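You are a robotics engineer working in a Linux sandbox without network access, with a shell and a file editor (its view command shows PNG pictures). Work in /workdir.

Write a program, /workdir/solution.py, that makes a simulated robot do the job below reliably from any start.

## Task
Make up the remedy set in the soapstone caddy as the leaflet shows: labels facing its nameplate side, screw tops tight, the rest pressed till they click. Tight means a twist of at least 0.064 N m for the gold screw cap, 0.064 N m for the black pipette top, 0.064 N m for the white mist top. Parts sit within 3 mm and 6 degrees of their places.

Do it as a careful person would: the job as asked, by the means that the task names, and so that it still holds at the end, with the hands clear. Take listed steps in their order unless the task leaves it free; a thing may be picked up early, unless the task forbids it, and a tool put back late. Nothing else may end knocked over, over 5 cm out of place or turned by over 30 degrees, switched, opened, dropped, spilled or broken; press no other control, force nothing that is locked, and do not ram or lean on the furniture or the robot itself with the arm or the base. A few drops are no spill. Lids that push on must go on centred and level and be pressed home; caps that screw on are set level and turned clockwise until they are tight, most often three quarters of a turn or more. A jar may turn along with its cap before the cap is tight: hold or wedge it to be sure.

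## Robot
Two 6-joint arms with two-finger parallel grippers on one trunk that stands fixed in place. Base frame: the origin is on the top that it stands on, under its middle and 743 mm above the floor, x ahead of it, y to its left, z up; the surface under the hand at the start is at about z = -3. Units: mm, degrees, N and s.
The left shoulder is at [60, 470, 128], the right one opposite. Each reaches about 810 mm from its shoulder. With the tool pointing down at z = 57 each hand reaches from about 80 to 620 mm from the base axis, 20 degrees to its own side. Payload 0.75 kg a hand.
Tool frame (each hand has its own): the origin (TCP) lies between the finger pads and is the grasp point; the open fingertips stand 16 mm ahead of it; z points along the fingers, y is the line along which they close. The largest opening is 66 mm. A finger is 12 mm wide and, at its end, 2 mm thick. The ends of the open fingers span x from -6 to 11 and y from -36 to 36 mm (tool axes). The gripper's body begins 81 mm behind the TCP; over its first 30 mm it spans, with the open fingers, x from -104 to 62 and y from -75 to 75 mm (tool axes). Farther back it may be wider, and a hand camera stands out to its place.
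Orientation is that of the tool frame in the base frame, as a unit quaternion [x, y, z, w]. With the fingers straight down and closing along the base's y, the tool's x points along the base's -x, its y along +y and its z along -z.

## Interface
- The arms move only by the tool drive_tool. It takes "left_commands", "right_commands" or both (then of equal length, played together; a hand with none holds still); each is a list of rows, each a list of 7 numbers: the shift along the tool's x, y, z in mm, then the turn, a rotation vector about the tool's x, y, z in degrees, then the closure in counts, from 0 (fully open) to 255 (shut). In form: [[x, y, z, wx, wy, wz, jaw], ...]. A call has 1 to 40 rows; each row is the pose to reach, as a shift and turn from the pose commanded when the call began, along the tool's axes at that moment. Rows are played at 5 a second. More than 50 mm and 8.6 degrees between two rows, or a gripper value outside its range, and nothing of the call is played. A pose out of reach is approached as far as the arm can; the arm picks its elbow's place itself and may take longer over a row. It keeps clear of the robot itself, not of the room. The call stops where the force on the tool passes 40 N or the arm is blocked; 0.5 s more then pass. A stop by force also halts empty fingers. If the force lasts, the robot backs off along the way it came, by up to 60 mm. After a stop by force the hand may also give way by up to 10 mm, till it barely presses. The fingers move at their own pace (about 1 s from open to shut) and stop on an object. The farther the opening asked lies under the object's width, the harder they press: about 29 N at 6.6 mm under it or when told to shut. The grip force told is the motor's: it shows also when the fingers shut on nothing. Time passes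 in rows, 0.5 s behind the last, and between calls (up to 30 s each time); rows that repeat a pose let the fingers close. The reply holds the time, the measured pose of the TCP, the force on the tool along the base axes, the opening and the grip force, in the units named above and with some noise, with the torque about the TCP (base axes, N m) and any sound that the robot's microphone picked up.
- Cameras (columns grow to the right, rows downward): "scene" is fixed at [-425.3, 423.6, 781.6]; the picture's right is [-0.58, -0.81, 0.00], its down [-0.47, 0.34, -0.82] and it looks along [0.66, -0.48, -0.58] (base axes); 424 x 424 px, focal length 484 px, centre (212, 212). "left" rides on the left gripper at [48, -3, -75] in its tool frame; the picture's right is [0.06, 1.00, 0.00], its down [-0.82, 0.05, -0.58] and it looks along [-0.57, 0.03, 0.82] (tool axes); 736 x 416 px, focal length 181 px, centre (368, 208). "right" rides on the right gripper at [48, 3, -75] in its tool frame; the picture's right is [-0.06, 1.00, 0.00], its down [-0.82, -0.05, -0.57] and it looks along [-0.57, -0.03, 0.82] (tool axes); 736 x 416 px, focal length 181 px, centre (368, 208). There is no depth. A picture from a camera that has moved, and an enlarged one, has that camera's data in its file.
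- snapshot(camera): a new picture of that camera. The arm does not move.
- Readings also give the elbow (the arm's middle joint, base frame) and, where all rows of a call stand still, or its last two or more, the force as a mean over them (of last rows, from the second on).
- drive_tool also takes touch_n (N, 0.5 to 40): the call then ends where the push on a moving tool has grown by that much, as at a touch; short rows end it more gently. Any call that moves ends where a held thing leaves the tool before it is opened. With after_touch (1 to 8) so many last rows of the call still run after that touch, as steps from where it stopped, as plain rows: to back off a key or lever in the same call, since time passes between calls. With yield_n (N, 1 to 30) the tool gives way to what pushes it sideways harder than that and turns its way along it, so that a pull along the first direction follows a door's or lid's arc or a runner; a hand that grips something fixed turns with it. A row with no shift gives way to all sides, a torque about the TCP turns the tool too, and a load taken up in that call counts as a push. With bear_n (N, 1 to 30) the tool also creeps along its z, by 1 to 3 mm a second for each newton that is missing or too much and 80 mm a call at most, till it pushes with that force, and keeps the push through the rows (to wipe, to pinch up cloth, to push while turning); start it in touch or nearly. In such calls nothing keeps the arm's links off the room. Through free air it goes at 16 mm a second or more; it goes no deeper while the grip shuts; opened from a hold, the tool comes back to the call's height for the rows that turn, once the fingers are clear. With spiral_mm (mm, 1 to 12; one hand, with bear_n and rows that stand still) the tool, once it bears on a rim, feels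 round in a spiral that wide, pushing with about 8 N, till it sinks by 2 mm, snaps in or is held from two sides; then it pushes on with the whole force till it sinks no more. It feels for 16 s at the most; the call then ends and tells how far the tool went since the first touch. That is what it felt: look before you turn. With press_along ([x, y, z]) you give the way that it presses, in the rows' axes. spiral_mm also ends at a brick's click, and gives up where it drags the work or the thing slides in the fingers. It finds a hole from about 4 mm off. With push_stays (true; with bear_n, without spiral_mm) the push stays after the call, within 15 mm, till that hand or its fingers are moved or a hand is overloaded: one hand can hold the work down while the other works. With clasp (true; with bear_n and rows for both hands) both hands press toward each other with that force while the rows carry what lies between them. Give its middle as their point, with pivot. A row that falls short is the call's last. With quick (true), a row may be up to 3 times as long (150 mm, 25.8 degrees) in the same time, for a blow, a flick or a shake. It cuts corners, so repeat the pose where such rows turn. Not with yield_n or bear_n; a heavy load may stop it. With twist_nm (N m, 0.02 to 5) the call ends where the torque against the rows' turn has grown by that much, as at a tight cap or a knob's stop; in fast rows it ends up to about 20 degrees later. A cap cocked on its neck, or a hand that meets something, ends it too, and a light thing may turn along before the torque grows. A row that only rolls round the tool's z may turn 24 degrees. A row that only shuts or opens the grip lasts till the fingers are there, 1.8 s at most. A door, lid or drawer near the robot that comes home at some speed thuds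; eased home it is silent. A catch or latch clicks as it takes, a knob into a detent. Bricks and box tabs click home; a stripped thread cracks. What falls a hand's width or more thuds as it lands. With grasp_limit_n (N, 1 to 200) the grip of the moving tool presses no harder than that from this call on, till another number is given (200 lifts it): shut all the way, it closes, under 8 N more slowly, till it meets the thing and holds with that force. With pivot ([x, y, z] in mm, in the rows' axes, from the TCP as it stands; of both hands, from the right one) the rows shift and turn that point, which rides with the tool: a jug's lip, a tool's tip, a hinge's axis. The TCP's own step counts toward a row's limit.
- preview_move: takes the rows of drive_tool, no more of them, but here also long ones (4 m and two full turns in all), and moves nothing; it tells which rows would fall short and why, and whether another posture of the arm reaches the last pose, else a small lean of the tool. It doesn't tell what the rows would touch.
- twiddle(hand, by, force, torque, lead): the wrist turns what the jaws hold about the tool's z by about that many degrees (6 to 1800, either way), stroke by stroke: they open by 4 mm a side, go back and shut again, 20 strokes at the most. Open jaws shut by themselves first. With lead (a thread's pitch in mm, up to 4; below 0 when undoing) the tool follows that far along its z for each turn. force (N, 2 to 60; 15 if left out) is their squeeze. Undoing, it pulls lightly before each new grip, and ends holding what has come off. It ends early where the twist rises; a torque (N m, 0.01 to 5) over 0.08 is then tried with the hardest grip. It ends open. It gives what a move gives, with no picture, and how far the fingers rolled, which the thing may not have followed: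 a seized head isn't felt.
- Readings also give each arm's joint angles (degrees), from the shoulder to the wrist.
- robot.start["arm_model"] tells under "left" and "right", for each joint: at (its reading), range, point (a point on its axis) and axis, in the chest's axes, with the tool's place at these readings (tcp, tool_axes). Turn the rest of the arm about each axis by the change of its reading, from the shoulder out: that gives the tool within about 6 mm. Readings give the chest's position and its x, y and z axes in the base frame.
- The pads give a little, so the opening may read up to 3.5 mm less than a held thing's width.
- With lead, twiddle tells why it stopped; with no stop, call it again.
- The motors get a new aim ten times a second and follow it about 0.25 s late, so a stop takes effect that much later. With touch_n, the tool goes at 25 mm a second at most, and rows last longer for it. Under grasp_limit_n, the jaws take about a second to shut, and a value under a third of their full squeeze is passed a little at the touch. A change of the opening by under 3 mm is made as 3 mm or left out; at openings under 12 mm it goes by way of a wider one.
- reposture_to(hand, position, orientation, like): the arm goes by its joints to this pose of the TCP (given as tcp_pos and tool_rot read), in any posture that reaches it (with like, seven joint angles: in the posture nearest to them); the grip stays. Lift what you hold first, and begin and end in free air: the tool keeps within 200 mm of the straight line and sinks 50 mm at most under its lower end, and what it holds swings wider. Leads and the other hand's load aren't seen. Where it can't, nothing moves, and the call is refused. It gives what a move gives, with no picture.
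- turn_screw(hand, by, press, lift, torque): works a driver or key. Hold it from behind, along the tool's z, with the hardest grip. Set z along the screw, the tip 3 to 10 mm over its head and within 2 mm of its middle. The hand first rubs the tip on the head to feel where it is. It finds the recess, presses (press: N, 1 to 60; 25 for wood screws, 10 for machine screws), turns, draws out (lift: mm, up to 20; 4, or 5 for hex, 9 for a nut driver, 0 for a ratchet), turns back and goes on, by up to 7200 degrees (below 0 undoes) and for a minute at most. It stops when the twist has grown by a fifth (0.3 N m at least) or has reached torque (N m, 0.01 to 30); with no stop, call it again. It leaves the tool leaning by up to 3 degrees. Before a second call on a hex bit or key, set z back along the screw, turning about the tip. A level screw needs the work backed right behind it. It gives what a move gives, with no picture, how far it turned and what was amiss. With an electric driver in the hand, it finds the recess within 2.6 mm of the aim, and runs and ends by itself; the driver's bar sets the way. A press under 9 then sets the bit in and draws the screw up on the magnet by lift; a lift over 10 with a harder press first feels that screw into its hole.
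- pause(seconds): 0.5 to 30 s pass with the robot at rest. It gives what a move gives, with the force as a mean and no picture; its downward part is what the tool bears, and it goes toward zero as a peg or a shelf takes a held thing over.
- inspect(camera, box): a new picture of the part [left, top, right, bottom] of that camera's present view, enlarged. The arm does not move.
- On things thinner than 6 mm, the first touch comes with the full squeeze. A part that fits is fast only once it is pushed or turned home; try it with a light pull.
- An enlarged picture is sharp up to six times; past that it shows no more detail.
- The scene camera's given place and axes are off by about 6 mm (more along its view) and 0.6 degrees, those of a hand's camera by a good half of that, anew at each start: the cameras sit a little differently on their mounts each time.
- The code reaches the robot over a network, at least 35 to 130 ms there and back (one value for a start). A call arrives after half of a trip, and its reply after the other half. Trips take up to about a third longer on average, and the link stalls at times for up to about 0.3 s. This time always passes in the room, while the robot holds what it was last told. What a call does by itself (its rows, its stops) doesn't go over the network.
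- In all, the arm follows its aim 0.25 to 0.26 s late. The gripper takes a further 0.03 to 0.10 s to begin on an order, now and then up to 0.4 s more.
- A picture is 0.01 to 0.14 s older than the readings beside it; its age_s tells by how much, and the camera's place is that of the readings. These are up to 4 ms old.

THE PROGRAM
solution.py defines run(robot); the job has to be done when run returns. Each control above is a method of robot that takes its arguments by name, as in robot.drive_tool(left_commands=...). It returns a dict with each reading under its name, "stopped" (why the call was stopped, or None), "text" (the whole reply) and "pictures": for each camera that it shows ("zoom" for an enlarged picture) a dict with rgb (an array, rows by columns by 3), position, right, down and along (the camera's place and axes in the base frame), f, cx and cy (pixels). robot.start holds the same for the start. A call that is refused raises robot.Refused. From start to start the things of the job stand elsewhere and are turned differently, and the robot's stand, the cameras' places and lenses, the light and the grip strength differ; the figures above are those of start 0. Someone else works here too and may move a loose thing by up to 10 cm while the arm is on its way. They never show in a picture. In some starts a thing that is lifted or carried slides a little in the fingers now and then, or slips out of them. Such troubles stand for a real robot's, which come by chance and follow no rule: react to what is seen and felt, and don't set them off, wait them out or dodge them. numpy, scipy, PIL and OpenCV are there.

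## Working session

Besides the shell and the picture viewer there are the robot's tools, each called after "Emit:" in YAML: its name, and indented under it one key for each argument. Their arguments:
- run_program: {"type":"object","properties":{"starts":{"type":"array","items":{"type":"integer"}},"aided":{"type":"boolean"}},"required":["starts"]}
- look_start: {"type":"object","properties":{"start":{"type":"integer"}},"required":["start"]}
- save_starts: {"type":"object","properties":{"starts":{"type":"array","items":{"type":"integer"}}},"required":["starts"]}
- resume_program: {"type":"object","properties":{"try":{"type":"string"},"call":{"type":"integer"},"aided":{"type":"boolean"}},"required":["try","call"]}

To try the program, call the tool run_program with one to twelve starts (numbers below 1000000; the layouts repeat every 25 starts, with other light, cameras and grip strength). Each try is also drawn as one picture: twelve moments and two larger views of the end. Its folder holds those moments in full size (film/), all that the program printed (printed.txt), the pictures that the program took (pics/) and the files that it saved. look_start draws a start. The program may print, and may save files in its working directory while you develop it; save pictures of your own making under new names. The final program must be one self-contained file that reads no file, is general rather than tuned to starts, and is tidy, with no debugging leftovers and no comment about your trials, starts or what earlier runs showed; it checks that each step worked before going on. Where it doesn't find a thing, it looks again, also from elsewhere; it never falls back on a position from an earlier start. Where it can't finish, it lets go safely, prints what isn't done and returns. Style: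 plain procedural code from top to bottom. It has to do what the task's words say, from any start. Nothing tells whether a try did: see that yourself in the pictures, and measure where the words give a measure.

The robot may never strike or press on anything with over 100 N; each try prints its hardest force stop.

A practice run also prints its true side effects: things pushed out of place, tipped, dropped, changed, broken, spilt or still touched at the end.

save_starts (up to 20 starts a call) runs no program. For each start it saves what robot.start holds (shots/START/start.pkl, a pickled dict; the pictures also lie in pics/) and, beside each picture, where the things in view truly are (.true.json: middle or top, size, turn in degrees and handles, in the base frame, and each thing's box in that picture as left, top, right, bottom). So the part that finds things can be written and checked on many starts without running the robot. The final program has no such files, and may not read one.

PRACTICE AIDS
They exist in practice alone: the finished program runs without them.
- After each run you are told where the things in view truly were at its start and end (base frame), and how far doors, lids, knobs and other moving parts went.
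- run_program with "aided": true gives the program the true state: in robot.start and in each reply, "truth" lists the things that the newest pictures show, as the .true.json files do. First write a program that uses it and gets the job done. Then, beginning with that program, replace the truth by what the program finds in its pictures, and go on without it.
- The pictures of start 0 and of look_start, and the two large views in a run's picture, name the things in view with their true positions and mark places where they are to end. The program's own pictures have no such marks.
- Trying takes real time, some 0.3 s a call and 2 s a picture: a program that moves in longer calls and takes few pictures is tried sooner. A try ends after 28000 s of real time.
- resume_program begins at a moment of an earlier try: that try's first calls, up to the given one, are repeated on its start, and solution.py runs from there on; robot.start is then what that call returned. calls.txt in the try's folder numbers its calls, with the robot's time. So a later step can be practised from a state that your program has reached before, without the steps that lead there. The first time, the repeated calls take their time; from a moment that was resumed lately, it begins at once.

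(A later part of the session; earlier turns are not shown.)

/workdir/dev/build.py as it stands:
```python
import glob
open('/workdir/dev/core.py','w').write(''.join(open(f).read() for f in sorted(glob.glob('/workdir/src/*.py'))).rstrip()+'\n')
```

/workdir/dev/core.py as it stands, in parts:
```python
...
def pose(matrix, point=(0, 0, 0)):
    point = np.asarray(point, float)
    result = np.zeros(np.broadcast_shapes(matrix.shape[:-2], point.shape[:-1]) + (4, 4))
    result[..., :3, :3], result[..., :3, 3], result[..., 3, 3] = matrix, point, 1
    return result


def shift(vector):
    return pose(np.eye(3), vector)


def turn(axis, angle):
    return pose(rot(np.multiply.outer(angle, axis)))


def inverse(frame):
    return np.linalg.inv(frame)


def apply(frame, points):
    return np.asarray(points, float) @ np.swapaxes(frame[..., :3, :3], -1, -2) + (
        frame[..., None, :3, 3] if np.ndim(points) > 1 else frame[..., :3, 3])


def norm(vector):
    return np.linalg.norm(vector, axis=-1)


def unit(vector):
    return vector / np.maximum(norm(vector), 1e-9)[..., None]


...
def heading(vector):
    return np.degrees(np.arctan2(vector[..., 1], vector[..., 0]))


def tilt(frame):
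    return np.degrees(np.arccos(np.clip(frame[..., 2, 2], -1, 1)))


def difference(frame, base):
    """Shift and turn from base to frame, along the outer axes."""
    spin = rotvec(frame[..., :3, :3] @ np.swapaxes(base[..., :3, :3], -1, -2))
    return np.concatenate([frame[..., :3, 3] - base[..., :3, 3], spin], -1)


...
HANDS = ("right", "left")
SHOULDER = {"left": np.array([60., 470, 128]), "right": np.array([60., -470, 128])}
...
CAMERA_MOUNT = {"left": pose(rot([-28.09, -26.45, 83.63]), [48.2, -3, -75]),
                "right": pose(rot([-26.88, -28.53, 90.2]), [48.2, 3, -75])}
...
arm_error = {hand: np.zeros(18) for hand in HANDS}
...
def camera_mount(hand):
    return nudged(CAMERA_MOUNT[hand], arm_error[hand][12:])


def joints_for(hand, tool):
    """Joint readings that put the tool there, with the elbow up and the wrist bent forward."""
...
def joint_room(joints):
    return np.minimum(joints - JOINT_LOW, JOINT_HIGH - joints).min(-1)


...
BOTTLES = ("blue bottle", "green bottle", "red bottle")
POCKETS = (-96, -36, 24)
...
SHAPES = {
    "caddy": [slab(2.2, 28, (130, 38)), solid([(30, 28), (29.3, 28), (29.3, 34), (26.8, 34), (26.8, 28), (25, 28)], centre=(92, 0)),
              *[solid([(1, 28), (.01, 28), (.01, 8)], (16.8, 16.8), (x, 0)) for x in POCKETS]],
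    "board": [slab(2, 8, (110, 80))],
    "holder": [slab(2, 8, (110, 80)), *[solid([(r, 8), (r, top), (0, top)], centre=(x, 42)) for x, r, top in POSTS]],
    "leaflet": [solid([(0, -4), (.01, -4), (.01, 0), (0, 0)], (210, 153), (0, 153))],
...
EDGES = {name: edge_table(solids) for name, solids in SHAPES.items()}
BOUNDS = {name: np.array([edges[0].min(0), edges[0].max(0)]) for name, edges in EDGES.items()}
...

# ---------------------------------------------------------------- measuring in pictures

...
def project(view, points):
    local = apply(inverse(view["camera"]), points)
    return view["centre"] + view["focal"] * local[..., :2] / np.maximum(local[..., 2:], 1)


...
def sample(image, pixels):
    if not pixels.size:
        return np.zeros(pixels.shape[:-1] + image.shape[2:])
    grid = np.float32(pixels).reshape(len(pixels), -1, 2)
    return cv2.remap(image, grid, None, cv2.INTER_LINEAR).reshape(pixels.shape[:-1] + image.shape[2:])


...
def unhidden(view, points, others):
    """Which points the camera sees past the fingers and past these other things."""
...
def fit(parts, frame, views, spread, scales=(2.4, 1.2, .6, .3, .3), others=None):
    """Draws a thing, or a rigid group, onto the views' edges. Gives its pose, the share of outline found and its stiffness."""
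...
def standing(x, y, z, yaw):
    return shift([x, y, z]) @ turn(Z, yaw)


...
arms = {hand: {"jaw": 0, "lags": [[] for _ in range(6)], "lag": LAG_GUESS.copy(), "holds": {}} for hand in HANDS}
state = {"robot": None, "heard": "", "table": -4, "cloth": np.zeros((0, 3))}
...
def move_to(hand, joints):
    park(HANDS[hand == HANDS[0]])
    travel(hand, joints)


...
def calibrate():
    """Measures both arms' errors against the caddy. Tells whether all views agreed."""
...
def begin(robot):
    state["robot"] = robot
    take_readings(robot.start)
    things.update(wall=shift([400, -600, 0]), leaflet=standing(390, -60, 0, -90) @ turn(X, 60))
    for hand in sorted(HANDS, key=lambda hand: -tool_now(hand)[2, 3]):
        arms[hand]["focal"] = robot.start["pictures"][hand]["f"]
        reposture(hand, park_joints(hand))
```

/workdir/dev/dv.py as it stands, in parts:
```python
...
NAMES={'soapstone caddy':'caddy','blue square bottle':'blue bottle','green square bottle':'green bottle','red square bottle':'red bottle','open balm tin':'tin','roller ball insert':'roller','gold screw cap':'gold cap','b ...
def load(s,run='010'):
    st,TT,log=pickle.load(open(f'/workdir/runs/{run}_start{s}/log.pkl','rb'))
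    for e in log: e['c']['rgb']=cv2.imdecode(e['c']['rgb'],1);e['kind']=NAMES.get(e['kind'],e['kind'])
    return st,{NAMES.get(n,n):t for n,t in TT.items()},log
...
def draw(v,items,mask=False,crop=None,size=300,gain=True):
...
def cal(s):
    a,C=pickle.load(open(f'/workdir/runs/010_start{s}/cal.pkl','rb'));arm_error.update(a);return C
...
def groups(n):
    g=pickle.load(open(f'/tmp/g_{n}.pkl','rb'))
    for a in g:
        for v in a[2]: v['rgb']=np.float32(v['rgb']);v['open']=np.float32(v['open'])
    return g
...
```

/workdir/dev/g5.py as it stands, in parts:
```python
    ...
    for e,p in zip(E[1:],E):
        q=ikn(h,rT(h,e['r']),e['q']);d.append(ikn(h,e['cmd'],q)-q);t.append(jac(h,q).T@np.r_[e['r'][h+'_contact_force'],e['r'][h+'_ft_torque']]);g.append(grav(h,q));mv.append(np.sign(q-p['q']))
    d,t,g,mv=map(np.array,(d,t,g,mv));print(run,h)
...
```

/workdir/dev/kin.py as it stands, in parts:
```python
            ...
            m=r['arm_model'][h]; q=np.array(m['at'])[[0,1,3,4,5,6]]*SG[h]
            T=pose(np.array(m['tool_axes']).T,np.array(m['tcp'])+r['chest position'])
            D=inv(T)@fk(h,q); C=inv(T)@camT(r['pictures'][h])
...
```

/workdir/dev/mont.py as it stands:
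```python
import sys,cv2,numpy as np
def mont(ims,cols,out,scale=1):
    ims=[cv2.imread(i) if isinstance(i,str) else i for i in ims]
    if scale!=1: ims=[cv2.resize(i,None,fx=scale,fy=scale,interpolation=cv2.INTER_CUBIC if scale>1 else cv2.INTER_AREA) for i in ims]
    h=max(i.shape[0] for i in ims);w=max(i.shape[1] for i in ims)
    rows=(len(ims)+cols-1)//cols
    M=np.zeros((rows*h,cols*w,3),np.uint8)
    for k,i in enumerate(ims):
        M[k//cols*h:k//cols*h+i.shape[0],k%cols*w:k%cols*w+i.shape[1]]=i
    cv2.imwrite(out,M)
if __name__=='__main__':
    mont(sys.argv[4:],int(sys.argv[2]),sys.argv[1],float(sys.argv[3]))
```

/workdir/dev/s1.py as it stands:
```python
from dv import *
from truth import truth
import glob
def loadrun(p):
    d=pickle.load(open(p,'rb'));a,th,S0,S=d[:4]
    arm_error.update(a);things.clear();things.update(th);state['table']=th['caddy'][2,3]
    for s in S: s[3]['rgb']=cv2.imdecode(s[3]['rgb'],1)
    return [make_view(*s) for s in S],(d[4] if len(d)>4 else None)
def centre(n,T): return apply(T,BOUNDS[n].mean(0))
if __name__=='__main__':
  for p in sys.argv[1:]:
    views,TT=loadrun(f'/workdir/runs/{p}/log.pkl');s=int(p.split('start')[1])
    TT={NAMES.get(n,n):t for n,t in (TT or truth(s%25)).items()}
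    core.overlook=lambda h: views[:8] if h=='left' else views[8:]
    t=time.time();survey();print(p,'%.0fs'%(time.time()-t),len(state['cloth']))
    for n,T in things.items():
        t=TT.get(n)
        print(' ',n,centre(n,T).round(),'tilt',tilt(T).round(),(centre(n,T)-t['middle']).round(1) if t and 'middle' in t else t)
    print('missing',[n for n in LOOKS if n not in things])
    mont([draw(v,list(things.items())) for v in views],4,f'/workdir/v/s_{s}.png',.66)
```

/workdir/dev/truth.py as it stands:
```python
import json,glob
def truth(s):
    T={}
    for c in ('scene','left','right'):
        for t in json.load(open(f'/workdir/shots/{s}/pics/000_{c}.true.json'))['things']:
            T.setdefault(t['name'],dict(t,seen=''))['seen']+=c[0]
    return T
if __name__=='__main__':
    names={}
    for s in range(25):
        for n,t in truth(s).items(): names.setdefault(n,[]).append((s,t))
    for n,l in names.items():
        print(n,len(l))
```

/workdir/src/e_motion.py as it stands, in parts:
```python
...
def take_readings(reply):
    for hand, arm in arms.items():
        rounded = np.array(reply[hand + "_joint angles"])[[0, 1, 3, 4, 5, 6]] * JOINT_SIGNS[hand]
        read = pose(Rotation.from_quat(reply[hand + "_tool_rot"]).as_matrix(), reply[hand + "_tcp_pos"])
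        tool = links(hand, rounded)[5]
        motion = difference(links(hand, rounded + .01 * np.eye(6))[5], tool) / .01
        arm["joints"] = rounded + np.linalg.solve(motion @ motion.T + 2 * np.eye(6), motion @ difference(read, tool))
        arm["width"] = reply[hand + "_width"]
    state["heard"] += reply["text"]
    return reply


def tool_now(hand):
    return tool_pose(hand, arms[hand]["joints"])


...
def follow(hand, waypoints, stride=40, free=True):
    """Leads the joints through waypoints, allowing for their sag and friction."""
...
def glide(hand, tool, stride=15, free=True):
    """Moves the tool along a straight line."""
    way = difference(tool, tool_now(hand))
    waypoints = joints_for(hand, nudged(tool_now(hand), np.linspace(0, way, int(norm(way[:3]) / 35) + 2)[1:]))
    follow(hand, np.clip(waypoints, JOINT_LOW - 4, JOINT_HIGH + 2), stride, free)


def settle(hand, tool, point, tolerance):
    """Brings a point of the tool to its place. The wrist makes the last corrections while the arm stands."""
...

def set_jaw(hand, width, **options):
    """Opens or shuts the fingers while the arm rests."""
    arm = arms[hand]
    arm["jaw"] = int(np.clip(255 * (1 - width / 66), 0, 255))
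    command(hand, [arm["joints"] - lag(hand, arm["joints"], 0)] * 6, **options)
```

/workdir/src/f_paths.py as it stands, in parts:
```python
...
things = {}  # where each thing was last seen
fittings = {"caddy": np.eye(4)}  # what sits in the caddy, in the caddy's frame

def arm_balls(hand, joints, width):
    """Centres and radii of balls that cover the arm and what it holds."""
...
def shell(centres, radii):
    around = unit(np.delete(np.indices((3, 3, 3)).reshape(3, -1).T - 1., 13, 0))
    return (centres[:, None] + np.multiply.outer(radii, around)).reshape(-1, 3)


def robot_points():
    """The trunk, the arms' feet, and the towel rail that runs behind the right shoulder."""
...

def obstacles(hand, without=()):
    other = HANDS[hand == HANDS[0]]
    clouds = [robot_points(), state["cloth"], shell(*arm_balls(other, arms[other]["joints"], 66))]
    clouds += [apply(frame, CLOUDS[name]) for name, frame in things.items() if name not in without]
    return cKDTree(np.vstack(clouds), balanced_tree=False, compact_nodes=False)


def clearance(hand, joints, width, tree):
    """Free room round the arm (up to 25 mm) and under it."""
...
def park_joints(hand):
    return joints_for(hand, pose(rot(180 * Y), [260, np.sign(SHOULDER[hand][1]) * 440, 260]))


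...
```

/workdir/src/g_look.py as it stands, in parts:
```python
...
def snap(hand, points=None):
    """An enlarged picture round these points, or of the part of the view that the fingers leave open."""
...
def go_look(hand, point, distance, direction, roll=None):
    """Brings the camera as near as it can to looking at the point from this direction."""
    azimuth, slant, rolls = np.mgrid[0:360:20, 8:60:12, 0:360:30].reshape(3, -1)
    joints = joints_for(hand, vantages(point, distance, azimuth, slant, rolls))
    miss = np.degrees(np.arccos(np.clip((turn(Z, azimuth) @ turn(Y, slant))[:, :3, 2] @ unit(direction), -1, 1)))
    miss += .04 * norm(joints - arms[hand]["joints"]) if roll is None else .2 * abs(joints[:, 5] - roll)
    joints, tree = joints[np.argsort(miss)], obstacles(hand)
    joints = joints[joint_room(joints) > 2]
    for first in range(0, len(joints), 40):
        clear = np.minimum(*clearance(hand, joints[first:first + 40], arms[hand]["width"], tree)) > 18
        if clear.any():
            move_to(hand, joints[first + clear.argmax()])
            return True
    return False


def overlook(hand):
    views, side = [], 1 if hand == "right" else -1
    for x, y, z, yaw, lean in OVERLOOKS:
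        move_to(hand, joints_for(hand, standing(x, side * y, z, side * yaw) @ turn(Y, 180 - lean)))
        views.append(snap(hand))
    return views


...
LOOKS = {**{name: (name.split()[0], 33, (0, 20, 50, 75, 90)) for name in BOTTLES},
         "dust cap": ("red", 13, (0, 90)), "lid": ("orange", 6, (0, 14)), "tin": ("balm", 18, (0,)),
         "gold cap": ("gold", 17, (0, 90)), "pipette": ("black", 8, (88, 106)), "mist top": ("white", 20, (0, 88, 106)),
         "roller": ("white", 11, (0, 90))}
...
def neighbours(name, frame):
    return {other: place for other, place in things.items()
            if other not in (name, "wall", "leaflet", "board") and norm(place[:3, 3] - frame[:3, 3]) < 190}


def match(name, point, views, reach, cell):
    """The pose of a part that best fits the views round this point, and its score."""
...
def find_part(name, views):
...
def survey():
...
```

```bash
cd /workdir/dev; cat > l1.py <<'E'
from dv import *
ims=[]
for s in (100,103,106,109):
    st,TT,log=load(s);C=cal(s)
    if s==100: print([(e['kind'],e['h'][0]) for e in log])
    for n in BOTTLES+('gold cap','roller'):
        L=[e for e in log if e['kind']==n]
        if L:
            im=L[s%len(L)]['c']['rgb'][:,160:576,::-1];ims.append(cv2.resize(im,(230,230),interpolation=cv2.INTER_AREA))
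mont(ims,5,'/workdir/v/a.png')
E
python3 l1.py; ls /tmp/g_*
```

```text
[('wide', 'r'), ('caddy', 'r'), ('green bottle', 'r'), ('mist top', 'r'), ('wide', 'r'), ('caddy', 'r'), ('red bottle', 'r'), ('gold cap', 'r'), ('dust cap', 'r'), ('wide', 'r'), ('caddy', 'r'), ('gold cap', 'r'), ('pipette', 'r'), ('mist top', 'r'), ('dust cap', 'r'), ('wide', 'r'), ('caddy', 'r'), ('roller', 'r'), ('pipette', 'r'), ('wide', 'r'), ('caddy', 'r'), ('pipette', 'r'), ('mist top', 'r'), ('lid', 'r'), ('wide', 'r'), ('caddy', 'r'), ('lid', 'r'), ('wide', 'r'), ('caddy', 'r'), ('mist top', 'r'), ('wide', 'r'), ('caddy', 'r'), ('green bottle', 'r'), ('gold cap', 'r'), ('wide', 'r'), ('green bottle', 'r'), ('red bottle', 'r'), ('dust cap', 'r'), ('wide', 'r'), ('green bottle', 'r'), ('wide', 'r'), ('caddy', 'r'), ('green bottle', 'r'), ('mist top', 'r'), ('wide', 'l'), ('caddy', 'l'), ('green bottle', 'l'), ('tin', 'l'), ('wide', 'l'), ('caddy', 'l'), ('tin', 'l'), ('wide', 'l'), ('caddy', 'l'), ('blue bottle', 'l'), ('tin', 'l'), ('wide', 'l'), ('caddy', 'l'), ('blue bottle', 'l'), ('tin', 'l'), ('wide', 'l'), ('caddy', 'l'), ('blue bottle', 'l'), ('wide', 'l'), ('caddy', 'l'), ('blue bottle', 'l'), ('green bottle', 'l'), ('tin', 'l'), ('wide', 'l'), ('caddy', 'l'), ('green bottle', 'l'), ('tin', 'l'), ('wide', 'l'), ('caddy', 'l'), ('green bottle', 'l'), ('dust cap', 'l'), ('wide', 'l'), ('caddy', 'l'), ('green bottle', 'l'), ('red bottle', 'l'), ('gold cap', 'l'), ('dust cap', 'l'), ('wide', 'l'), ('caddy', 'l'), ('blue bottle', 'l'), ('green bottle', 'l')]
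/tmp/g_blue bottle.pkl
/tmp/g_dust cap.pkl
/tmp/g_gold cap.pkl
/tmp/g_green bottle.pkl
/tmp/g_lid.pkl
/tmp/g_mist top.pkl
/tmp/g_pipette.pkl
/tmp/g_red bottle.pkl
/tmp/g_roller.pkl
/tmp/g_tin.pkl
```

View /workdir/v/a.png

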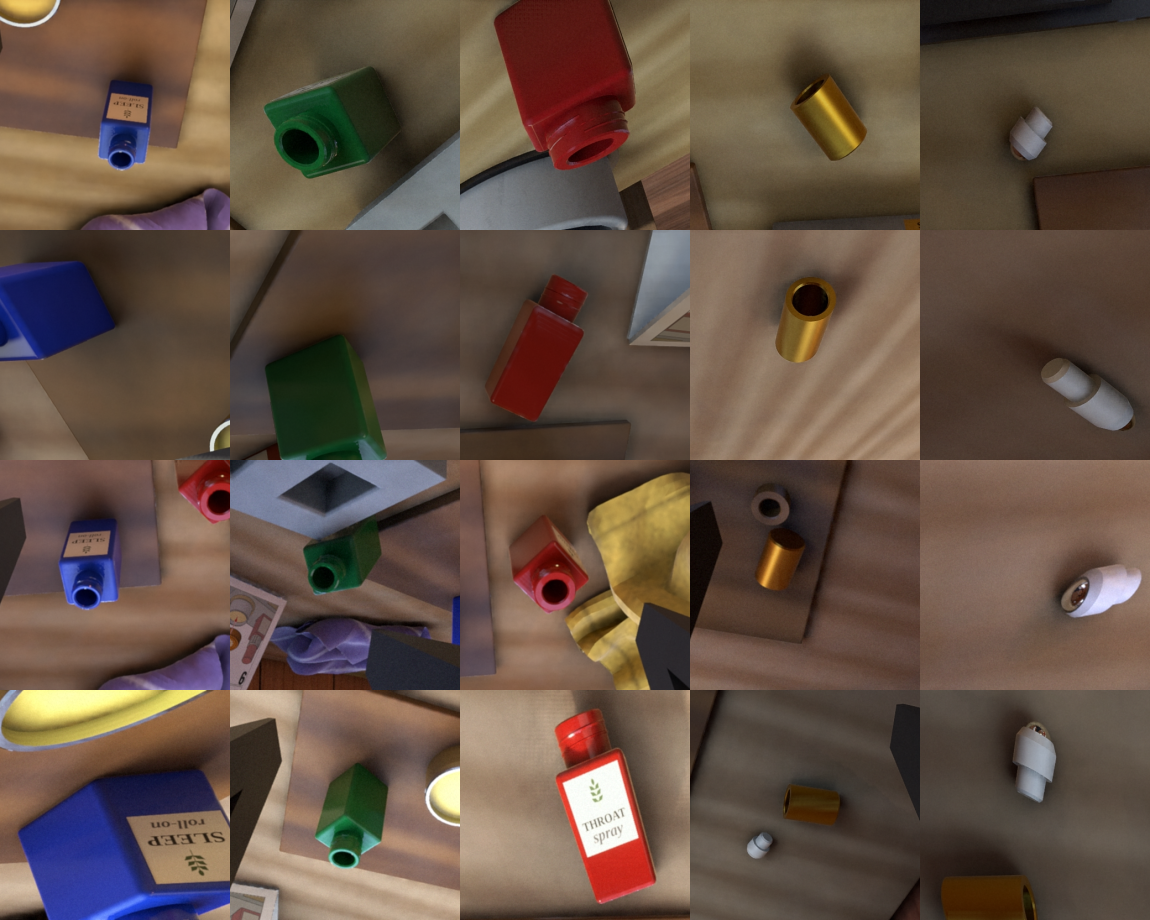

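```bash
cd /workdir/dev; cat g4.py | head -30; python3 -c "
from dv import *
g=groups('red bottle');print(len(g),[type(a) for a in g[0]],[ (a[0],len(a[2])) for a in g], g[0][2][0].keys())"
```

```text
import pickle,sys,numpy as np
from kin import *
np.set_printoptions(precision=2,suppress=True,linewidth=190)
def twist(T,p,a): return np.r_[T[:3,:3].T@np.cross(a,T[:3,3]-p)*np.pi/180,T[:3,:3].T@a]
def grav(h,q):
    T,P,A=chain(h,q)
    ms=[(0.8,.3*P[1]+.7*P[2],1),(.75,(P[2]+P[3])/2,2),(.7,P[3]+T[:3,2]*90-T[:3,0]*10,5)]
    return np.array([sum(np.cross(p-P[j],[0,0,-9.81*m])@A[j]/1000 for m,p,k in ms if k>=j) for j in range(6)])
def cols(e,use):
    h,q=e['h'],e['q'];T,P,A=chain(h,q);C=T@e['X'];J=[twist(C,P[j],A[j]) for j in range(6)];g=grav(h,q)
    qc=ikn(h,e['cmd'],q)
    D={'off':J[1:5],'base':[np.r_[C[k,:3],0,0,0] for k in range(3)]+[twist(C,P[0],np.eye(3)[k]) for k in range(3)],
       'camt':[np.r_[e['X'][k,:3],0,0,0] for k in range(3)],'o6':[J[5]],'camr':[twist(C,T[:3,3],T[:3,k]) for k in range(2)],
       'grav':[J[j]*g[j] for j in range(1,5)],'sign':[J[j]*np.tanh(g[j]/.02) for j in range(3,6)],'scale':[J[j]*q[j]/100 for j in range(6)],
       'sin':[J[j]*f(np.radians(q[j])) for j in range(6) for f in (np.sin,np.cos)],'fr':[J[j]*np.tanh((qc-q)[j]/.05) for j in range(6)],
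       'dir':[J[j]*np.sign(e['dq'][j]) for j in range(6)],
       'len':[np.r_[C[:3,:3].T@unit(v),0,0,0] for v in (P[2]-P[1],P[3]-P[2])]}
    return np.array([c for u in use for c in D[u]]).T,[len(D[u]) for u in use]
if __name__=='__main__':
 for run in sys.argv[1:]:
  L=pickle.load(open(f'/workdir/runs/{run}/fit.pkl','rb'))
  for a,b in zip(L[-1:]+L,L): b['dq']=b['q']-a['q']
  for h in SH:
    E=[e for e in L if e['h']==h and e['s']/e['n']>.58][1:];print(run,h,len(E))
    B=['off','base','camt','o6']
    for use in (B,B+['camr'],B+['grav'],B+['sign'],B+['scale'],B+['sin'],B+['fr'],B+['dir'],B+['len'],B+['grav','sign'],B+['grav','sign','dir'],B+['grav','sign','dir','sin']):
        Js=np.array([cols(e,use)[0] for e in E]);ns=cols(E[0],use)[1]
        y=np.array([np.r_[D[:3,3],rv(D[:3,:3])] for D in [inv(e['Tt']@e['X'])@e['T'] for e in E]])
        W=np.array([np.linalg.cholesky(e['H']/e['s']).T for e in E]);w=np.ones(len(E))
        for it in range(5):
10 [<class 'int'>, <class 'numpy.ndarray'>, <class 'list'>, <class 'numpy.float64'>] [(100, 3), (101, 4), (102, 4), (103, 3), (105, 4), (106, 2), (107, 4), (108, 3), (109, 2), (111, 3)] dict_keys(['hand', 'joints', 'rgb', 'focal', 'slopes', 'centre', 'camera', 'open'])
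```

```bash
cd /workdir/dev; cat > l2.py <<'E'
from dv import *
def paleness(view,points):
    rgb=sample(view['rgb'],project(view,points))
    return np.median(rgb.min(-1)/(rgb.max(-1)+3))
patch=np.mgrid[-8:9:2,-15.2:-15,0:1.01:.1].reshape(3,-1).T
for n in BOTTLES:
  P=[];N=[]
  for s,T,vs,sc in groups(n):
    for k in range(4):
        F=T@turn(Z,90*k)
        for v in vs:
            c=-F[:3,1]@unit(v['camera'][:3,3]-apply(F,[0,-15,32]))
            a=apply(F,patch*[1,1,24]+20*Z);b=apply(F,patch*[1,1,8]+4*Z)
            if c>.2 and unhidden(v,np.r_[a,b],{}).mean()>.9:
                ra=np.median(sample(v['rgb'],project(v,a)),0);rb=np.median(sample(v['rgb'],project(v,b)),0)
                (P if k==0 else N).append((c,paleness(v,a),paleness(v,b),np.log((ra.min()+5)/(rb.min()+5))))
  print(n);print(np.array(P).T);N=np.array(N);print(N[np.argsort(-N[:,1])][:10].T)
for n in ('gold cap','dust cap'):
  for s,T,vs,sc in groups(n):
    h=BOUNDS[n][1,2];out=[]
    for k,F in enumerate((T,T@shift(h*Z)@turn(X,180))):
        for v in vs:
            c=-F[:3,2]@unit(v['camera'][:3,3]-F[:3,3]);ring=turn(Z,np.arange(0,360,10))[:,:3,0];b=SHAPES[n][0][0][0,0];r=BOUNDS[n][1,0]
            if c>.3 and unhidden(v,apply(F,ring*r),{}).all():
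                i,o=[sample(v['rgb'],project(v,apply(F,ring*q))).mean(-1)+5 for q in (b-2,(b+r)/2)]
                out.append('%d c%.2f %.2f|%.2f'%(k,c,np.median(np.log(o/i)),np.median(abs(np.log(o/i)))))
    print(n,s,out)
E
python3 l2.py
```

```text
blue bottle
[[ 0.4   0.4   0.37  0.61  0.44  0.62  0.54  0.49  0.47]
 [ 0.36  0.18  0.31  0.21  0.32  0.24  0.22  0.26  0.21]
 [ 0.41  0.2   0.34  0.21  0.4   0.24  0.27  0.34  0.26]
 [ 0.07  0.11  0.06  0.14  0.04  0.22  0.03 -0.03  0.02]]
[[0.63 0.21 0.52 0.56 0.63 0.44 0.53 0.21 0.46 0.66]
 [0.67 0.67 0.66 0.65 0.63 0.63 0.62 0.62 0.62 0.59]
 [0.3  0.49 0.3  0.26 0.25 0.29 0.28 0.46 0.25 0.25]
 [1.59 1.16 1.54 1.53 1.6  1.45 1.62 1.07 1.6  1.56]]
green bottle
[[ 0.34  0.43  0.27  0.7   0.31  0.24  0.33  0.32  0.39]
 [ 0.46  0.39  0.93  0.48  0.48  0.91  0.4   0.41  0.32]
 [ 0.49  0.41  0.47  0.42  0.53  0.7   0.41  0.45  0.39]
 [ 0.15  0.17  1.45  0.3  -0.03  0.77  0.18  0.06 -0.  ]]
[[0.45 0.27 0.54 0.25 0.49 0.4  0.38 0.63 0.52 0.44]
 [0.9  0.72 0.72 0.69 0.65 0.6  0.59 0.55 0.54 0.52]
 [0.45 0.37 0.31 0.71 0.35 0.6  0.41 0.33 0.53 0.4 ]
 [1.44 1.51 1.68 0.05 1.63 0.14 0.67 1.49 0.25 0.5 ]]
red bottle
[[ 0.66  0.27  0.45  0.49  0.49]
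 [ 0.96  0.72  0.43  0.34  0.3 ]
 [ 0.18  0.31  0.49  0.41  0.33]
 [ 2.22  0.99 -0.06 -0.05 -0.09]]
[[1.   0.77 0.5  0.91 0.6  0.27 0.26 0.24 0.66 0.51]
 [0.96 0.76 0.73 0.71 0.7  0.44 0.4  0.37 0.35 0.34]
 [0.14 0.73 0.15 0.56 0.15 0.22 0.34 0.34 0.17 0.34]
 [2.04 0.09 2.02 0.24 1.96 1.03 0.33 0.11 0.87 0.19]]
gold cap 100 ['0 c0.39 1.36|1.39', '1 c0.55 0.04|0.05', '1 c0.44 0.03|0.04']
gold cap 101 ['1 c0.40 0.26|0.58']
gold cap 102 ['0 c0.57 1.86|1.86']
gold cap 103 []
gold cap 105 []
gold cap 106 ['0 c0.51 0.25|0.27', '1 c0.43 0.23|0.68']
gold cap 107 ['0 c0.34 1.01|1.01']
gold cap 108 ['1 c0.74 1.23|1.27', '1 c0.56 0.49|0.84']
gold cap 109 []
gold cap 111 []
dust cap 100 ['1 c0.47 -0.05|0.15', '1 c0.60 0.03|0.04', '1 c0.92 -0.03|0.05', '1 c0.80 0.02|0.04']
dust cap 101 ['1 c0.99 -0.00|0.05', '1 c0.82 -0.01|0.06', '1 c0.81 0.04|0.05']
dust cap 103 ['1 c0.59 -0.09|0.09', '1 c0.62 -0.03|0.04', '1 c0.90 0.04|0.05']
dust cap 105 ['1 c0.96 -0.03|0.03', '1 c0.39 -0.00|0.06', '1 c0.79 0.01|0.02', '1 c0.47 0.01|0.07']
dust cap 106 ['1 c0.59 -0.04|0.15', '1 c0.84 0.01|0.05', '1 c0.80 -0.09|0.09', '1 c0.74 -0.04|0.05']
dust cap 107 ['1 c0.34 0.01|0.08']
dust cap 108 ['1 c0.94 -0.02|0.06', '1 c0.87 -0.03|0.06', '1 c0.83 0.01|0.04', '1 c0.69 0.05|0.05']
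dust cap 109 ['1 c1.00 0.03|0.05', '1 c0.73 0.02|0.07']
dust cap 111 ['1 c0.62 0.10|0.10', '1 c0.97 -0.03|0.04', '1 c0.91 0.01|0.03', '1 c0.43 0.08|0.09']
```

```bash
cd /workdir; head -5 runs/017_start112/calls.txt | cut -c1-200; tail -2 runs/017_start112/calls.txt | cut -c1-200; ls runs/017_start112 runs/017_start112/pics | head -20
cat > src/h_study.py <<'E'
# ---------------------------------------------------------------- looking closely

def middle_of(name):
    return apply(things[name], LOOKS[name][1] * Z)


def around(name, frame, margin):
    return (apply(frame, EDGES[name][0][::7])[:, None] + margin * np.r_[np.eye(3), -np.eye(3)]).reshape(-1, 3)


def nearest_hand(point):
    return min(HANDS, key=lambda hand: norm(SHOULDER[hand] - point))


def lightness(name, frame, views, normal, patches, channel):
    """How much lighter one patch of a face is than another, in the view that faces it best; nan where none shows it."""
    best, patches = (.3, np.nan), apply(frame, patches)
    for view in views:
        facing = unit(view["camera"][:3, 3] - patches[0, 0]) @ frame[:3, :3] @ normal
        if facing > best[0] and unhidden(view, np.vstack(patches), neighbours(name, frame)).mean() > .85:
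            light, dark = np.median(channel(sample(view["rgb"], project(view, patches)), -1), -1) + 5
            best = facing, np.log(light / dark)
    return best[1]


def orient(name, views):
    """Tells a bottle's label side and a plain cap's open end. Gives False while the views leave that open."""
    if name in BOTTLES:
        frames, face = things[name] @ turn(Z, np.arange(4) * 90), np.mgrid[-8:9:2, -15.2:-15, 0:1.01:.1].reshape(3, -1).T
        signs = np.array([lightness(name, frame, views, -Y, [face * [1, 1, 24] + 20 * Z, face * [1, 1, 8] + 4 * Z], np.min)
                          for frame in frames])
    elif name in ("gold cap", "dust cap", "lid"):
        (bore, _), (radius, _, height) = SHAPES[name][0][0][0], BOUNDS[name][1]
        frames, ring = things[name] @ [np.eye(4), shift(height * Z) @ turn(Y, 180)], turn(Z, np.arange(36) * 10)[:, :3, 0]
        signs = np.array([lightness(name, frame, views, -Z, [ring * (bore + radius) / 2, ring * (bore - 2)], np.max) for frame in frames])
    else:
        return True
    things[name] = frames[np.nan_to_num(signs, nan=.55).argmax()]
    return np.isnan(signs).sum() < 2 or (signs > .8).any()


def refine(names, views):
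    """Fits things to the views, letting each camera give a little. Gives the last thing's score."""
    for scales in ((2.4, 1.2, .8), (.8, .4), (.4, .3)):
        for name in names:
            things[name], score, _ = fit(name, things[name], views, [4] * 3 + [6] * 3, scales, neighbours(name, things[name]))
        group = {other: inverse(things[name]) @ things[other] for other in names}
        for view in views:
            seen = fit(group, things[name], [view], [.7] * 3 + [.1] * 3, scales[-2:], neighbours(name, things[name]))[0]
            view["camera"] = things[name] @ inverse(seen) @ view["camera"]
    return score


def close_views(name, azimuths):
    """Pictures of a part from these sides."""
    hand, views = nearest_hand(middle_of(name)), []
    for azimuth in azimuths:
        if go_look(hand, middle_of(name), 185, (turn(Z, azimuth) @ turn(Y, 44))[:3, 2]):
            views.append(snap(hand, around(name, things[name], 22)))
    return views


def study(name):
    """Measures a part from opposite corners. Tells whether it is still there."""
    frame, views = things[name], []
    across = heading(SHOULDER[nearest_hand(middle_of(name))] - middle_of(name)) + 90
    corner = across + (heading(frame[:3, 2 if tilt(frame) > 30 else 0]) - across) % 90 - 45
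    for azimuths in ((corner, corner + 180), (corner + 90, corner + 270)):
        views += close_views(name, azimuths)
        if not views:
            return False
        things[name] = max(fit(name, frame, views, [5] * 3 + [10] * 3, (2.4, 1.6, .8, .5), neighbours(name, frame))[:2],
                           match(name, middle_of(name), views, 14, .8), key=lambda result: result[1])[0]
        if refine([name], views) < .3:
            return False
        if orient(name, views):
            break
    return True


def locate(name):
    """Looks for a part where it was last seen, then round that place, then all over the table."""
    if name in things:
        point, views = middle_of(name), []
        if study(name):
            return
        hand = nearest_hand(point)
        for azimuth in (0, 120, 240):
            if go_look(hand, point, 300, (turn(Z, azimuth) @ turn(Y, 22))[:3, 2]):
                views.append(snap(hand))
        if find_part(name, views) and study(name):
            return
    if not (find_part(name, overlook("left") + overlook("right")) and study(name)):
        raise RuntimeError("the " + name + " is not to be seen")


E
cat > src/i_plan.py <<'E'
# ---------------------------------------------------------------- choosing grips

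# Per part: height of the grip on its axis, its width there, and how far ahead of the TCP it is held.
GRIPS = {**{name: (42, 30, 6) for name in BOTTLES}, "tin": (17, 49.6, 10), "roller": (12.5, 15.2, 12.5), "gold cap": (20, 24.2, 9),
         "pipette": (9, 26, 10), "mist top": (10, 29, 9), "dust cap": (15, 25, 8), "lid": (7, 57, 11.5)}
# Per part: what it goes into or onto, its place there, and the heights above that place at which it has to find an opening.
SEATS = {**{name: ("caddy", (x, 0, 8), (20,)) for name, x in zip(BOTTLES, POCKETS)}, "tin": ("caddy", (92, 0, 28), (6,)),
         "roller": ("blue bottle", 58.4 * Z, (8.3,)), "gold cap": ("blue bottle", 54 * Z, (27, 12.7)),
         "pipette": ("green bottle", 54 * Z, (57, 12.7)), "mist top": ("red bottle", 54 * Z, (57, 12.7)),
         "dust cap": ("mist top", 17.5 * Z, (20.5, 5)), "lid": ("tin", 14 * Z, (10,))}
SPINS, LEANS = np.arange(0, 360, 15), np.arange(-90, 91, 5)


def opening(name):
    return min(GRIPS[name][1] + 13, 66)


def seat(name):
    """The upright pose in which a part belongs."""
    base, place, entries = SEATS[name]
    return standing(*apply(things[base], place + entries[-1] * Z) - entries[-1] * Z, heading(things["caddy"][:3, 0]))


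def grip_poses(name, leans=LEANS):
    """Tool poses in the part's frame, by spin about its axis and lean from it."""
    height, _, ahead = GRIPS[name]
    return shift(height * Z) @ turn(Z, SPINS)[:, None] @ turn(Y, 180 + leans) @ shift([-2.5, 0, -ahead])


def rise(name):
    """How far a part is lifted straight up to come clear."""
    return 45 - .6 * BOUNDS[name][0, 2]


def awkwardness(hand, tools, name, tree):
    """A price for coming down on a part in each of these tool poses: for leaning, tight joints and tight room."""
    joints = joints_for(hand, shift(np.outer([0, .4, 1], rise(name) * Z))[:, None, None] @ tools)
    slack = joint_room(joints).min(0)
    cost = .15 * tilt(tools) + .006 * tilt(tools) ** 2 + 200 * tools[..., 2, 1] ** 2 + 40 / (abs(slack) + 1)
    cost[(slack < 1) | (np.ptp(joints, axis=0).max(-1) > 40) | (tilt(tools) > 68) | (abs(tools[..., 2, 1]) > .6)] = np.inf
    possible = np.isfinite(cost)
    if possible.any():
        room, floor = np.min(clearance(hand, joints[:, possible], opening(name), tree), 1)
        cost[possible] += np.where((room > -.5) & (floor > 0), 80 / (abs(room + .5) + 2), np.inf)
    return cost


def free_spots(name):
    """Places on the bare table with room round them, best those that both arms reach."""
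    grid = np.mgrid[110:460:15, -330:331:15, 0:1].reshape(3, -1).T + state["table"] * Z
    points = obstacles("right", [name]).data
    room = cKDTree(points[points[:, 2] < 110, :2]).query(grid[:, :2])[0]
    worth = np.minimum(room, 70) - .15 * np.maximum(norm(abs(grid) - SHOULDER["right"]) - 540, 0)
    spots = []
    for k in np.argsort(-worth):
        if len(spots) < 3 and room[k] > 42 and all(norm(grid[k] - spot) > 60 for spot in spots):
            spots.append(grid[k])
    return spots


def plan_move(name, reluctance):
    """The hand, grip and goal that bring a part to its seat, or to a place and pose from which that is easier."""
    start = things[name]
    if name not in BOTTLES:
        start = things[name] = standing(*start[:3, 3], heading(start[:3, 2])) @ turn(Y, tilt(start))
    goals = [(0, seat(name), name not in BOTTLES)]
    for spot in free_spots(name):
        if name not in ("roller", "pipette", "mist top"):
            goals.append((reluctance, shift(spot), True))
        if tilt(start) > 45:
            laid = turn(Z, heading(SHOULDER[nearest_hand(spot)] - spot) - heading(start[:3, 2])) @ pose(start[:3, :3])
            goals.append((2 * reluctance, shift(spot - apply(laid, EDGES[name][0])[:, 2].min() * Z) @ laid, False))
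    best, grips = (np.inf,), grip_poses(name)
    for hand in HANDS:
        tree = obstacles(hand, [name], parked=True)
        taking = awkwardness(hand, start @ grips, name, tree) + np.where((SPINS % 90 > 0) & (name in BOTTLES), np.inf, 0)[:, None]
        for detour, goal, may_turn in goals:
            if taking.min() + detour < best[0]:
                leaving = awkwardness(hand, goal @ grips, name, tree)
                for k, yaw in enumerate(SPINS if may_turn else [0]):
                    cost = detour + taking + np.roll(leaving, -k, 0)
                    if cost.min() < best[0]:
                        best = cost.min(), hand, grips.reshape(-1, 4, 4)[cost.argmin()], goal @ turn(Z, yaw), detour == 0
    if best[0] == np.inf:
        raise RuntimeError("no grip on the " + name + " leads anywhere")
    return best[1:]


E
python3 - <<'E'
import re
p='/workdir/src/f_paths.py';s=open(p).read()
s=s.replace('''def obstacles(hand, without=()):
    other = HANDS[hand == HANDS[0]]
    clouds = [robot_points(), state["cloth"], shell(*arm_balls(other, arms[other]["joints"], 66))]''','''def obstacles(hand, without=(), parked=False):
    other = HANDS[hand == HANDS[0]]
    clouds = [robot_points(), state["cloth"], shell(*arm_balls(other, park_joints(other) if parked else arms[other]["joints"], 66))]''')
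s=s.replace('''fittings = {"caddy": np.eye(4)}  # what sits in the caddy, in the caddy's frame''','''fitted = ["caddy"]  # the caddy and what has been put in it''')
open(p,'w').write(s)
p='/workdir/src/g_look.py';s=open(p).read()
s=s.replace("joints, tree = joints[np.argsort(miss)], obstacles(hand)","joints, tree = joints[np.argsort(miss)], obstacles(hand, parked=True)")
open(p,'w').write(s)
E
cat > dev/pl1.py <<'E'
from s1 import *
views,TT=loadrun('/workdir/runs/017_start113/log.pkl')
core.overlook=lambda h: views[:8] if h=='left' else views[8:]
survey()
for h in HANDS: arms[h]['joints']=park_joints(h)
pickle.dump((arm_error,things,state),open('/tmp/st113.pkl','wb'))
for n in SEATS:
    t=time.time();h,g,goal,direct=plan_move(n,25)
    print(n,h,direct,'tilts',tilt(things[n]@g@turn(Y,180)).round(),tilt(goal@g@turn(Y,180)).round(),goal[:3,3],joints_for(h,things[n]@g).round(),joints_for(h,goal@g).round(),'%.1fs'%(time.time()-t))
    things[n]=seat(n)
E
cd dev; python3 build.py; sed -i 's/tilt(tools)/(180 - tilt(tools))/g' ../src/i_plan.py; python3 - <<'E'
p='/workdir/src/i_plan.py';s=open(p).read()
s=s.replace("(180 - tilt(tools))","lean").replace("slack = joint_room(joints).min(0)","slack, lean = joint_room(joints).min(0), 180 - tilt(tools)")
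open(p,'w').write(s)
E
python3 build.py; python3 pl1.py
```

```text
1 1.1 s reposture_to
2 2.5 s reposture_to
3 6.3 s drive_tool
4 6.5 s inspect
5 11.1 s drive_tool
71 140.1 s drive_tool
72 140.3 s inspect
runs/017_start112:
calls.txt
film
film.png
log.pkl
pics
printed.txt
solution.py

runs/017_start112/pics:
000_left.json
000_left.png
000_right.json
000_right.png
000_scene.json
000_scene.png
005_zoom.json
005_zoom.png
007_zoom.json
007_zoom.png
blue bottle left True tilts 9.0 10.0 [354.33 -35.06   6.53] [-35.  20.  97.   6.  68.  55.] [ -57.   46.   54.   -7.   73. -142.] 0.1s
green bottle left False tilts 2.0 2.0 [140.   -45.    14.13] [-55.  45.  60.   0.  75.   8.] [-83.  50.  52.   0.  79.  19.] 0.4s
red bottle left False tilts 1.0 0.0 [140.    45.    -1.47] [-45.  40.  64.  -1.  76. 122.] [ -79.   21.   97.   -2.   62. -122.] 0.4s
tin left False tilts 4.0 0.0 [140.    45.    -1.47] [-48.  14. 112.   2.  53. 131.] [ -79.   23.   98.   -2.   59. -122.] 0.4s
roller right True tilts 34.0 55.0 [354.33 -35.06  64.93] [ -57.   -7.  153.   45.   53. -137.] [ 74.  31.  92. -63.  64. -69.] 0.1s
gold cap right True tilts 26.0 60.0 [354.33 -35.06  60.53] [ -31.    8.  128.   19.   67. -151.] [ 73.  25. 105. -81.  52. -62.] 0.2s
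pipette right False tilts 1.0 1.0 [140.    45.    11.52] [ 59.  17. 109.   1.  55.   2.] [ 81.  42.  67.   1.  73. -20.] 0.2s
mist top right True tilts 0.0 0.0 [ 349.79 -154.97   60.53] [ 14.  -1. 121.   1.  62. 121.] [ 47.  19.  94.   1.  70. -41.] 0.1s
dust cap right True tilts 2.0 0.0 [ 349.79 -154.97   78.03] [  5.  16. 111.  -1.  54.  13.] [46. 17. 92.  1. 73. 93.] 0.1s
lid right True tilts 0.0 0.0 [ 347.21 -222.92   40.53] [ 74.   3. 131.   1.  47. -26.] [ 40.  12. 108.   1.  62. -33.] 0.1s
```

```bash
cd /workdir; cat > src/j_handle.py <<'E'
# ---------------------------------------------------------------- taking and placing

def raised(tool, height):
    return shift(height * Z) @ tool


def check_hold(hand, name):
    if not -4.5 < arms[hand]["width"] - GRIPS[name][1] < 3:
        raise RuntimeError("the " + name + " is not rightly between the fingers")


def grasp(hand, name, grip):
    """Comes over a part, checks its place, goes down and shuts the fingers on it."""
    arms[hand]["jaw"] = jaw_for(opening(name))
    move_to(hand, joints_for(hand, raised(things[name] @ grip, rise(name))))
    view = snap(hand, around(name, things[name], 10))
    frame, score, _ = fit(name, things[name], [view], [1.5, 1.5, .3, .3, .3, 1], others=neighbours(name, things[name]))
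    if score < .25:
        raise RuntimeError("the " + name + " is no longer where it was")
    things[name] = frame
    glide(hand, raised(frame @ grip, 10))
    settle(hand, frame @ grip, 10 * Z, .8)
    set_jaw(hand, 0)
    place = inverse(tool_now(hand)) @ frame
    arms[hand]["holds"] = {name: shift(-apply(place, GRIPS[name][0] * Z) * Y) @ place}
    arms[hand]["origin"] = tool_now(hand)
    del things[name]
    check_hold(hand, name)


def measure_hold(hand, name):
    """Sees how the part lies in the fingers."""
    check_hold(hand, name)
    tool, place = tool_now(hand), arms[hand]["holds"][name]
    view = snap(hand, around(name, tool @ place, 8))
    view["camera"] = camera_mount(hand)
    place, score, _ = fit(name, place, [view], [3, .5, 3, 1, 6, 1], (2.4, 1.2, .6, .3, .2))
    if score < .2:
        raise RuntimeError("the " + name + " has slid in the fingers")
    arms[hand]["holds"][name] = place
    return place


def release(hand, name):
    things[name] = tool_now(hand) @ arms[hand]["holds"].pop(name)
    set_jaw(hand, opening(name))
    glide(hand, raised(tool_now(hand), rise(name)))


def sight_caddy(hand, tool, point):
    """Moves the hand, turned as this tool is, to where its camera sees the point, and measures the caddy's place anew."""
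    camera, ray = apply(tool, CAMERA_MOUNT[hand][:3, 3]), tool[:3, :3] @ [-.12, 0, 1]
    aside = point - camera - ray * (point[2] - camera[2]) / ray[2]
    joints = joints_for(hand, shift(np.outer([1, .7, .4, 0], aside)) @ tool)
    room = np.minimum(*clearance(hand, joints, arms[hand]["width"], obstacles(hand, parked=True)))
    move_to(hand, joints[np.minimum(np.minimum(room, 4 * joint_room(joints)), 8).argmax()])
    caddy, view = things["caddy"], snap(hand, around("caddy", things["caddy"], 10))
    group = {name: inverse(caddy) @ things[name] for name in fitted}
    held = {name: tool_now(hand) @ place for name, place in arms[hand]["holds"].items()}
    frame, score, _ = fit(group, caddy, [view], [3, 3, .5, .1, .1, 1], others=held)
    if score < .33:
        raise RuntimeError("the caddy is no longer where it was")
    things.update({name: frame @ place for name, place in group.items()})
    return frame @ inverse(caddy)


def lower(hand, tool):
    """Goes down gently. Gives how far above the pose the tool has stayed."""
    glide(hand, tool, 4, free=False)
    return tool_now(hand)[2, 3] - tool[2, 3]


def feel_in(hand, tool):
    """Bears lightly on a rim and circles, wider and wider, till the part sinks in."""
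    for radius in (0, 1.5, 2.5, 3.5, 5):
        if radius:
            circle = shift(radius * turn(Z, np.arange(0, 361, 45))[:, :3, 0]) @ tool
            follow(hand, joints_for(hand, circle), free=False)
        if lower(hand, tool) < 2.5:
            return True
    return False


def put(hand, name, goal, seating):
    """Brings the held part to its goal and lets go."""
    entries = SEATS[name][2] if seating else ()
    hover = raised(goal @ inverse(arms[hand]["holds"][name]), max(entries, default=10) + 25)
    if seating:
        goal = sight_caddy(hand, hover, goal[:3, 3]) @ goal
    move_to(hand, joints_for(hand, hover))
    for entry in entries:
        place = measure_hold(hand, name)
        tool = goal @ inverse(place)
        glide(hand, raised(tool, entry + 8))
        settle(hand, raised(tool, entry + 3), apply(place, (entry == entries[0]) * BOUNDS[name][0, 2] * Z), .4)
        feel_in(hand, raised(tool, entry - 4.5))
    short = lower(hand, raised(goal @ inverse(arms[hand]["holds"][name]), -2))
    release(hand, name)


E
python3 - <<'E'
p='/workdir/src/e_motion.py';s=open(p).read()
s=s.replace('''def set_jaw(hand, width, **options):''','''def jaw_for(width):
    return int(np.clip(255 * (1 - width / 66), 0, 255))


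def set_jaw(hand, width, **options):''').replace('''arm["jaw"] = int(np.clip(255 * (1 - width / 66), 0, 255))''','''arm["jaw"] = jaw_for(width)''')
open(p,'w').write(s)
E
cat > dev/h.py <<'E'
"""dev harness: logging proxy, checkpoints, overlays"""
from dv import *
import os,traceback
LOG=[None];N=[0];TR={};LAST={};PIC=[0]
def log(*a):
    if LOG[0] is None: LOG[0]=open('log.txt','w')
    print(N[0],*a,file=LOG[0],flush=True)
STD=('_tcp_pos','_tool_rot','_contact_force','_ft_torque','_width','_grip_force','_joint angles','_elbow','chest position','chest axes','time_s','text','pictures','truth')
class Proxy:
    def __init__(s,r): s.r=r;s.start=r.start;s.Refused=r.Refused
    def __getattr__(s,k):
        f=getattr(s.r,k)
        def g(**a):
            r=f(**a);N[0]+=1
            for t in r.get('truth') or []: TR[NAMES.get(t['name'],t['name'])]=t
            if k!='inspect':
                LAST.update(r)
                x={q:v for q,v in r.items() if v is not None and not q.endswith(STD) and 'mean' not in q}
                if x: log('  reply',k,x)
            return r
        return g
def wrapf(name,post=None,pre=None):
    f=getattr(core,name)
    def g(*a,**k):
        if pre: pre(*a,**k)
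        r=f(*a,**k)
        if post: post(r,*a,**k)
        return r
    setattr(core,name,g);globals()[name]=g
def P(T): return '%s t%.1f'%(T[:3,3].round(1),tilt(T))
def save(tag,ims):
    PIC[0]+=1;os.makedirs('o',exist_ok=True);mont(ims,len(ims),'o/%04d_%s.jpg'%(N[0],tag.replace(' ','')))
def truth_of(n):
    t=TR.get(n);return (t['centre'],t['yaw'],t['tilt']) if t else None
def hook():
    def pfit(r,parts,frame,views,*a,**k):
        c=sys._getframe(2).f_code.co_name
        if c in ('grasp','measure_hold','sight_caddy'):
            pp={parts:np.eye(4)} if isinstance(parts,str) else parts
            log('  fit',c,'%.2f'%r[1],difference(r[0],frame).round(1))
            save(c,[draw(v,[(n,r[0]@p) for n,p in pp.items()],crop=1.3 if len(pp)<2 else 1) for v in views])
    wrapf('fit',pfit)
    def pref(r,names,views):
        n=names[-1];log('  refine',names,'%.2f'%r,apply(things[n],BOUNDS[n].mean(0)).round(1),'t%.1f'%tilt(things[n]),'true',truth_of(n))
        save('refine_'+n,[draw(v,[(m,things[m]) for m in names[::-1]],crop=1.6) for v in views])
    wrapf('refine',pref)
    wrapf('plan_move',lambda r,n,*a:log('plan',n,r[0],'direct' if r[3] else 'stage',r[2][:3,3].round(),'leans',(180-tilt(things[n]@r[1])).round(),(180-tilt(r[2]@r[1])).round()))
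    wrapf('settle',lambda r,h,t,p,*a:log('  settle',(apply(tool_now(h),p)-apply(t,p)).round(2),difference(tool_now(h),t)[3:].round(1)))
    wrapf('lower',lambda r,h,t,*a:log('  lower',difference(tool_now(h),t).round(1),LAST[h+'_contact_force']))
    wrapf('set_jaw',lambda r,h,w,**k:log('  jaw',w,arms[h]['width'],LAST[h+'_grip_force'],P(tool_now(h))))
    wrapf('find_part',lambda r,n,*a:log('  find',n,P(things[n]) if r else None))
def checkpoint(tag):
    pickle.dump((arm_error,things,fitted,arms,{k:v for k,v in state.items() if k!='robot'}),open('ck_%d.pkl'%N[0],'wb'));log('CHECKPOINT',tag)
def start(robot,ck=None):
    hook();p=Proxy(robot)
    if ck:
        run,n=ck;a,t,f,ar,st=pickle.load(open(f'/workdir/runs/{run}/ck_{n}.pkl','rb'));N[0]=n
        arm_error.update(a);things.update(t);fitted[:]=f;state.update(st);state['robot']=p
        for h in ar: arms[h].update(ar[h])
    return p
E
cat > solution.py <<'E'
import sys; sys.path.insert(0,'/workdir/dev')
import h
from h import *
def run(robot):
    robot=start(robot);c=core
    c.begin(robot);log('cal',c.calibrate());c.survey();checkpoint('survey')
    for n in (*BOTTLES,'tin','roller'):
      for k in range(3):
        try:
            c.locate(n);hand,grip,goal,direct=c.plan_move(n,25);c.grasp(hand,n,grip);c.glide(hand,raised(tool_now(hand),rise(n)));c.put(hand,n,goal,direct)
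            if direct:
                c.locate(n);log('RESULT',n,difference(things[n],seat(n)).round(1));fitted.append(n);checkpoint(n);break
        except RuntimeError as e:
            log('ERR',e);return
E
cd dev; python3 build.py
```

```text
(no output)
```

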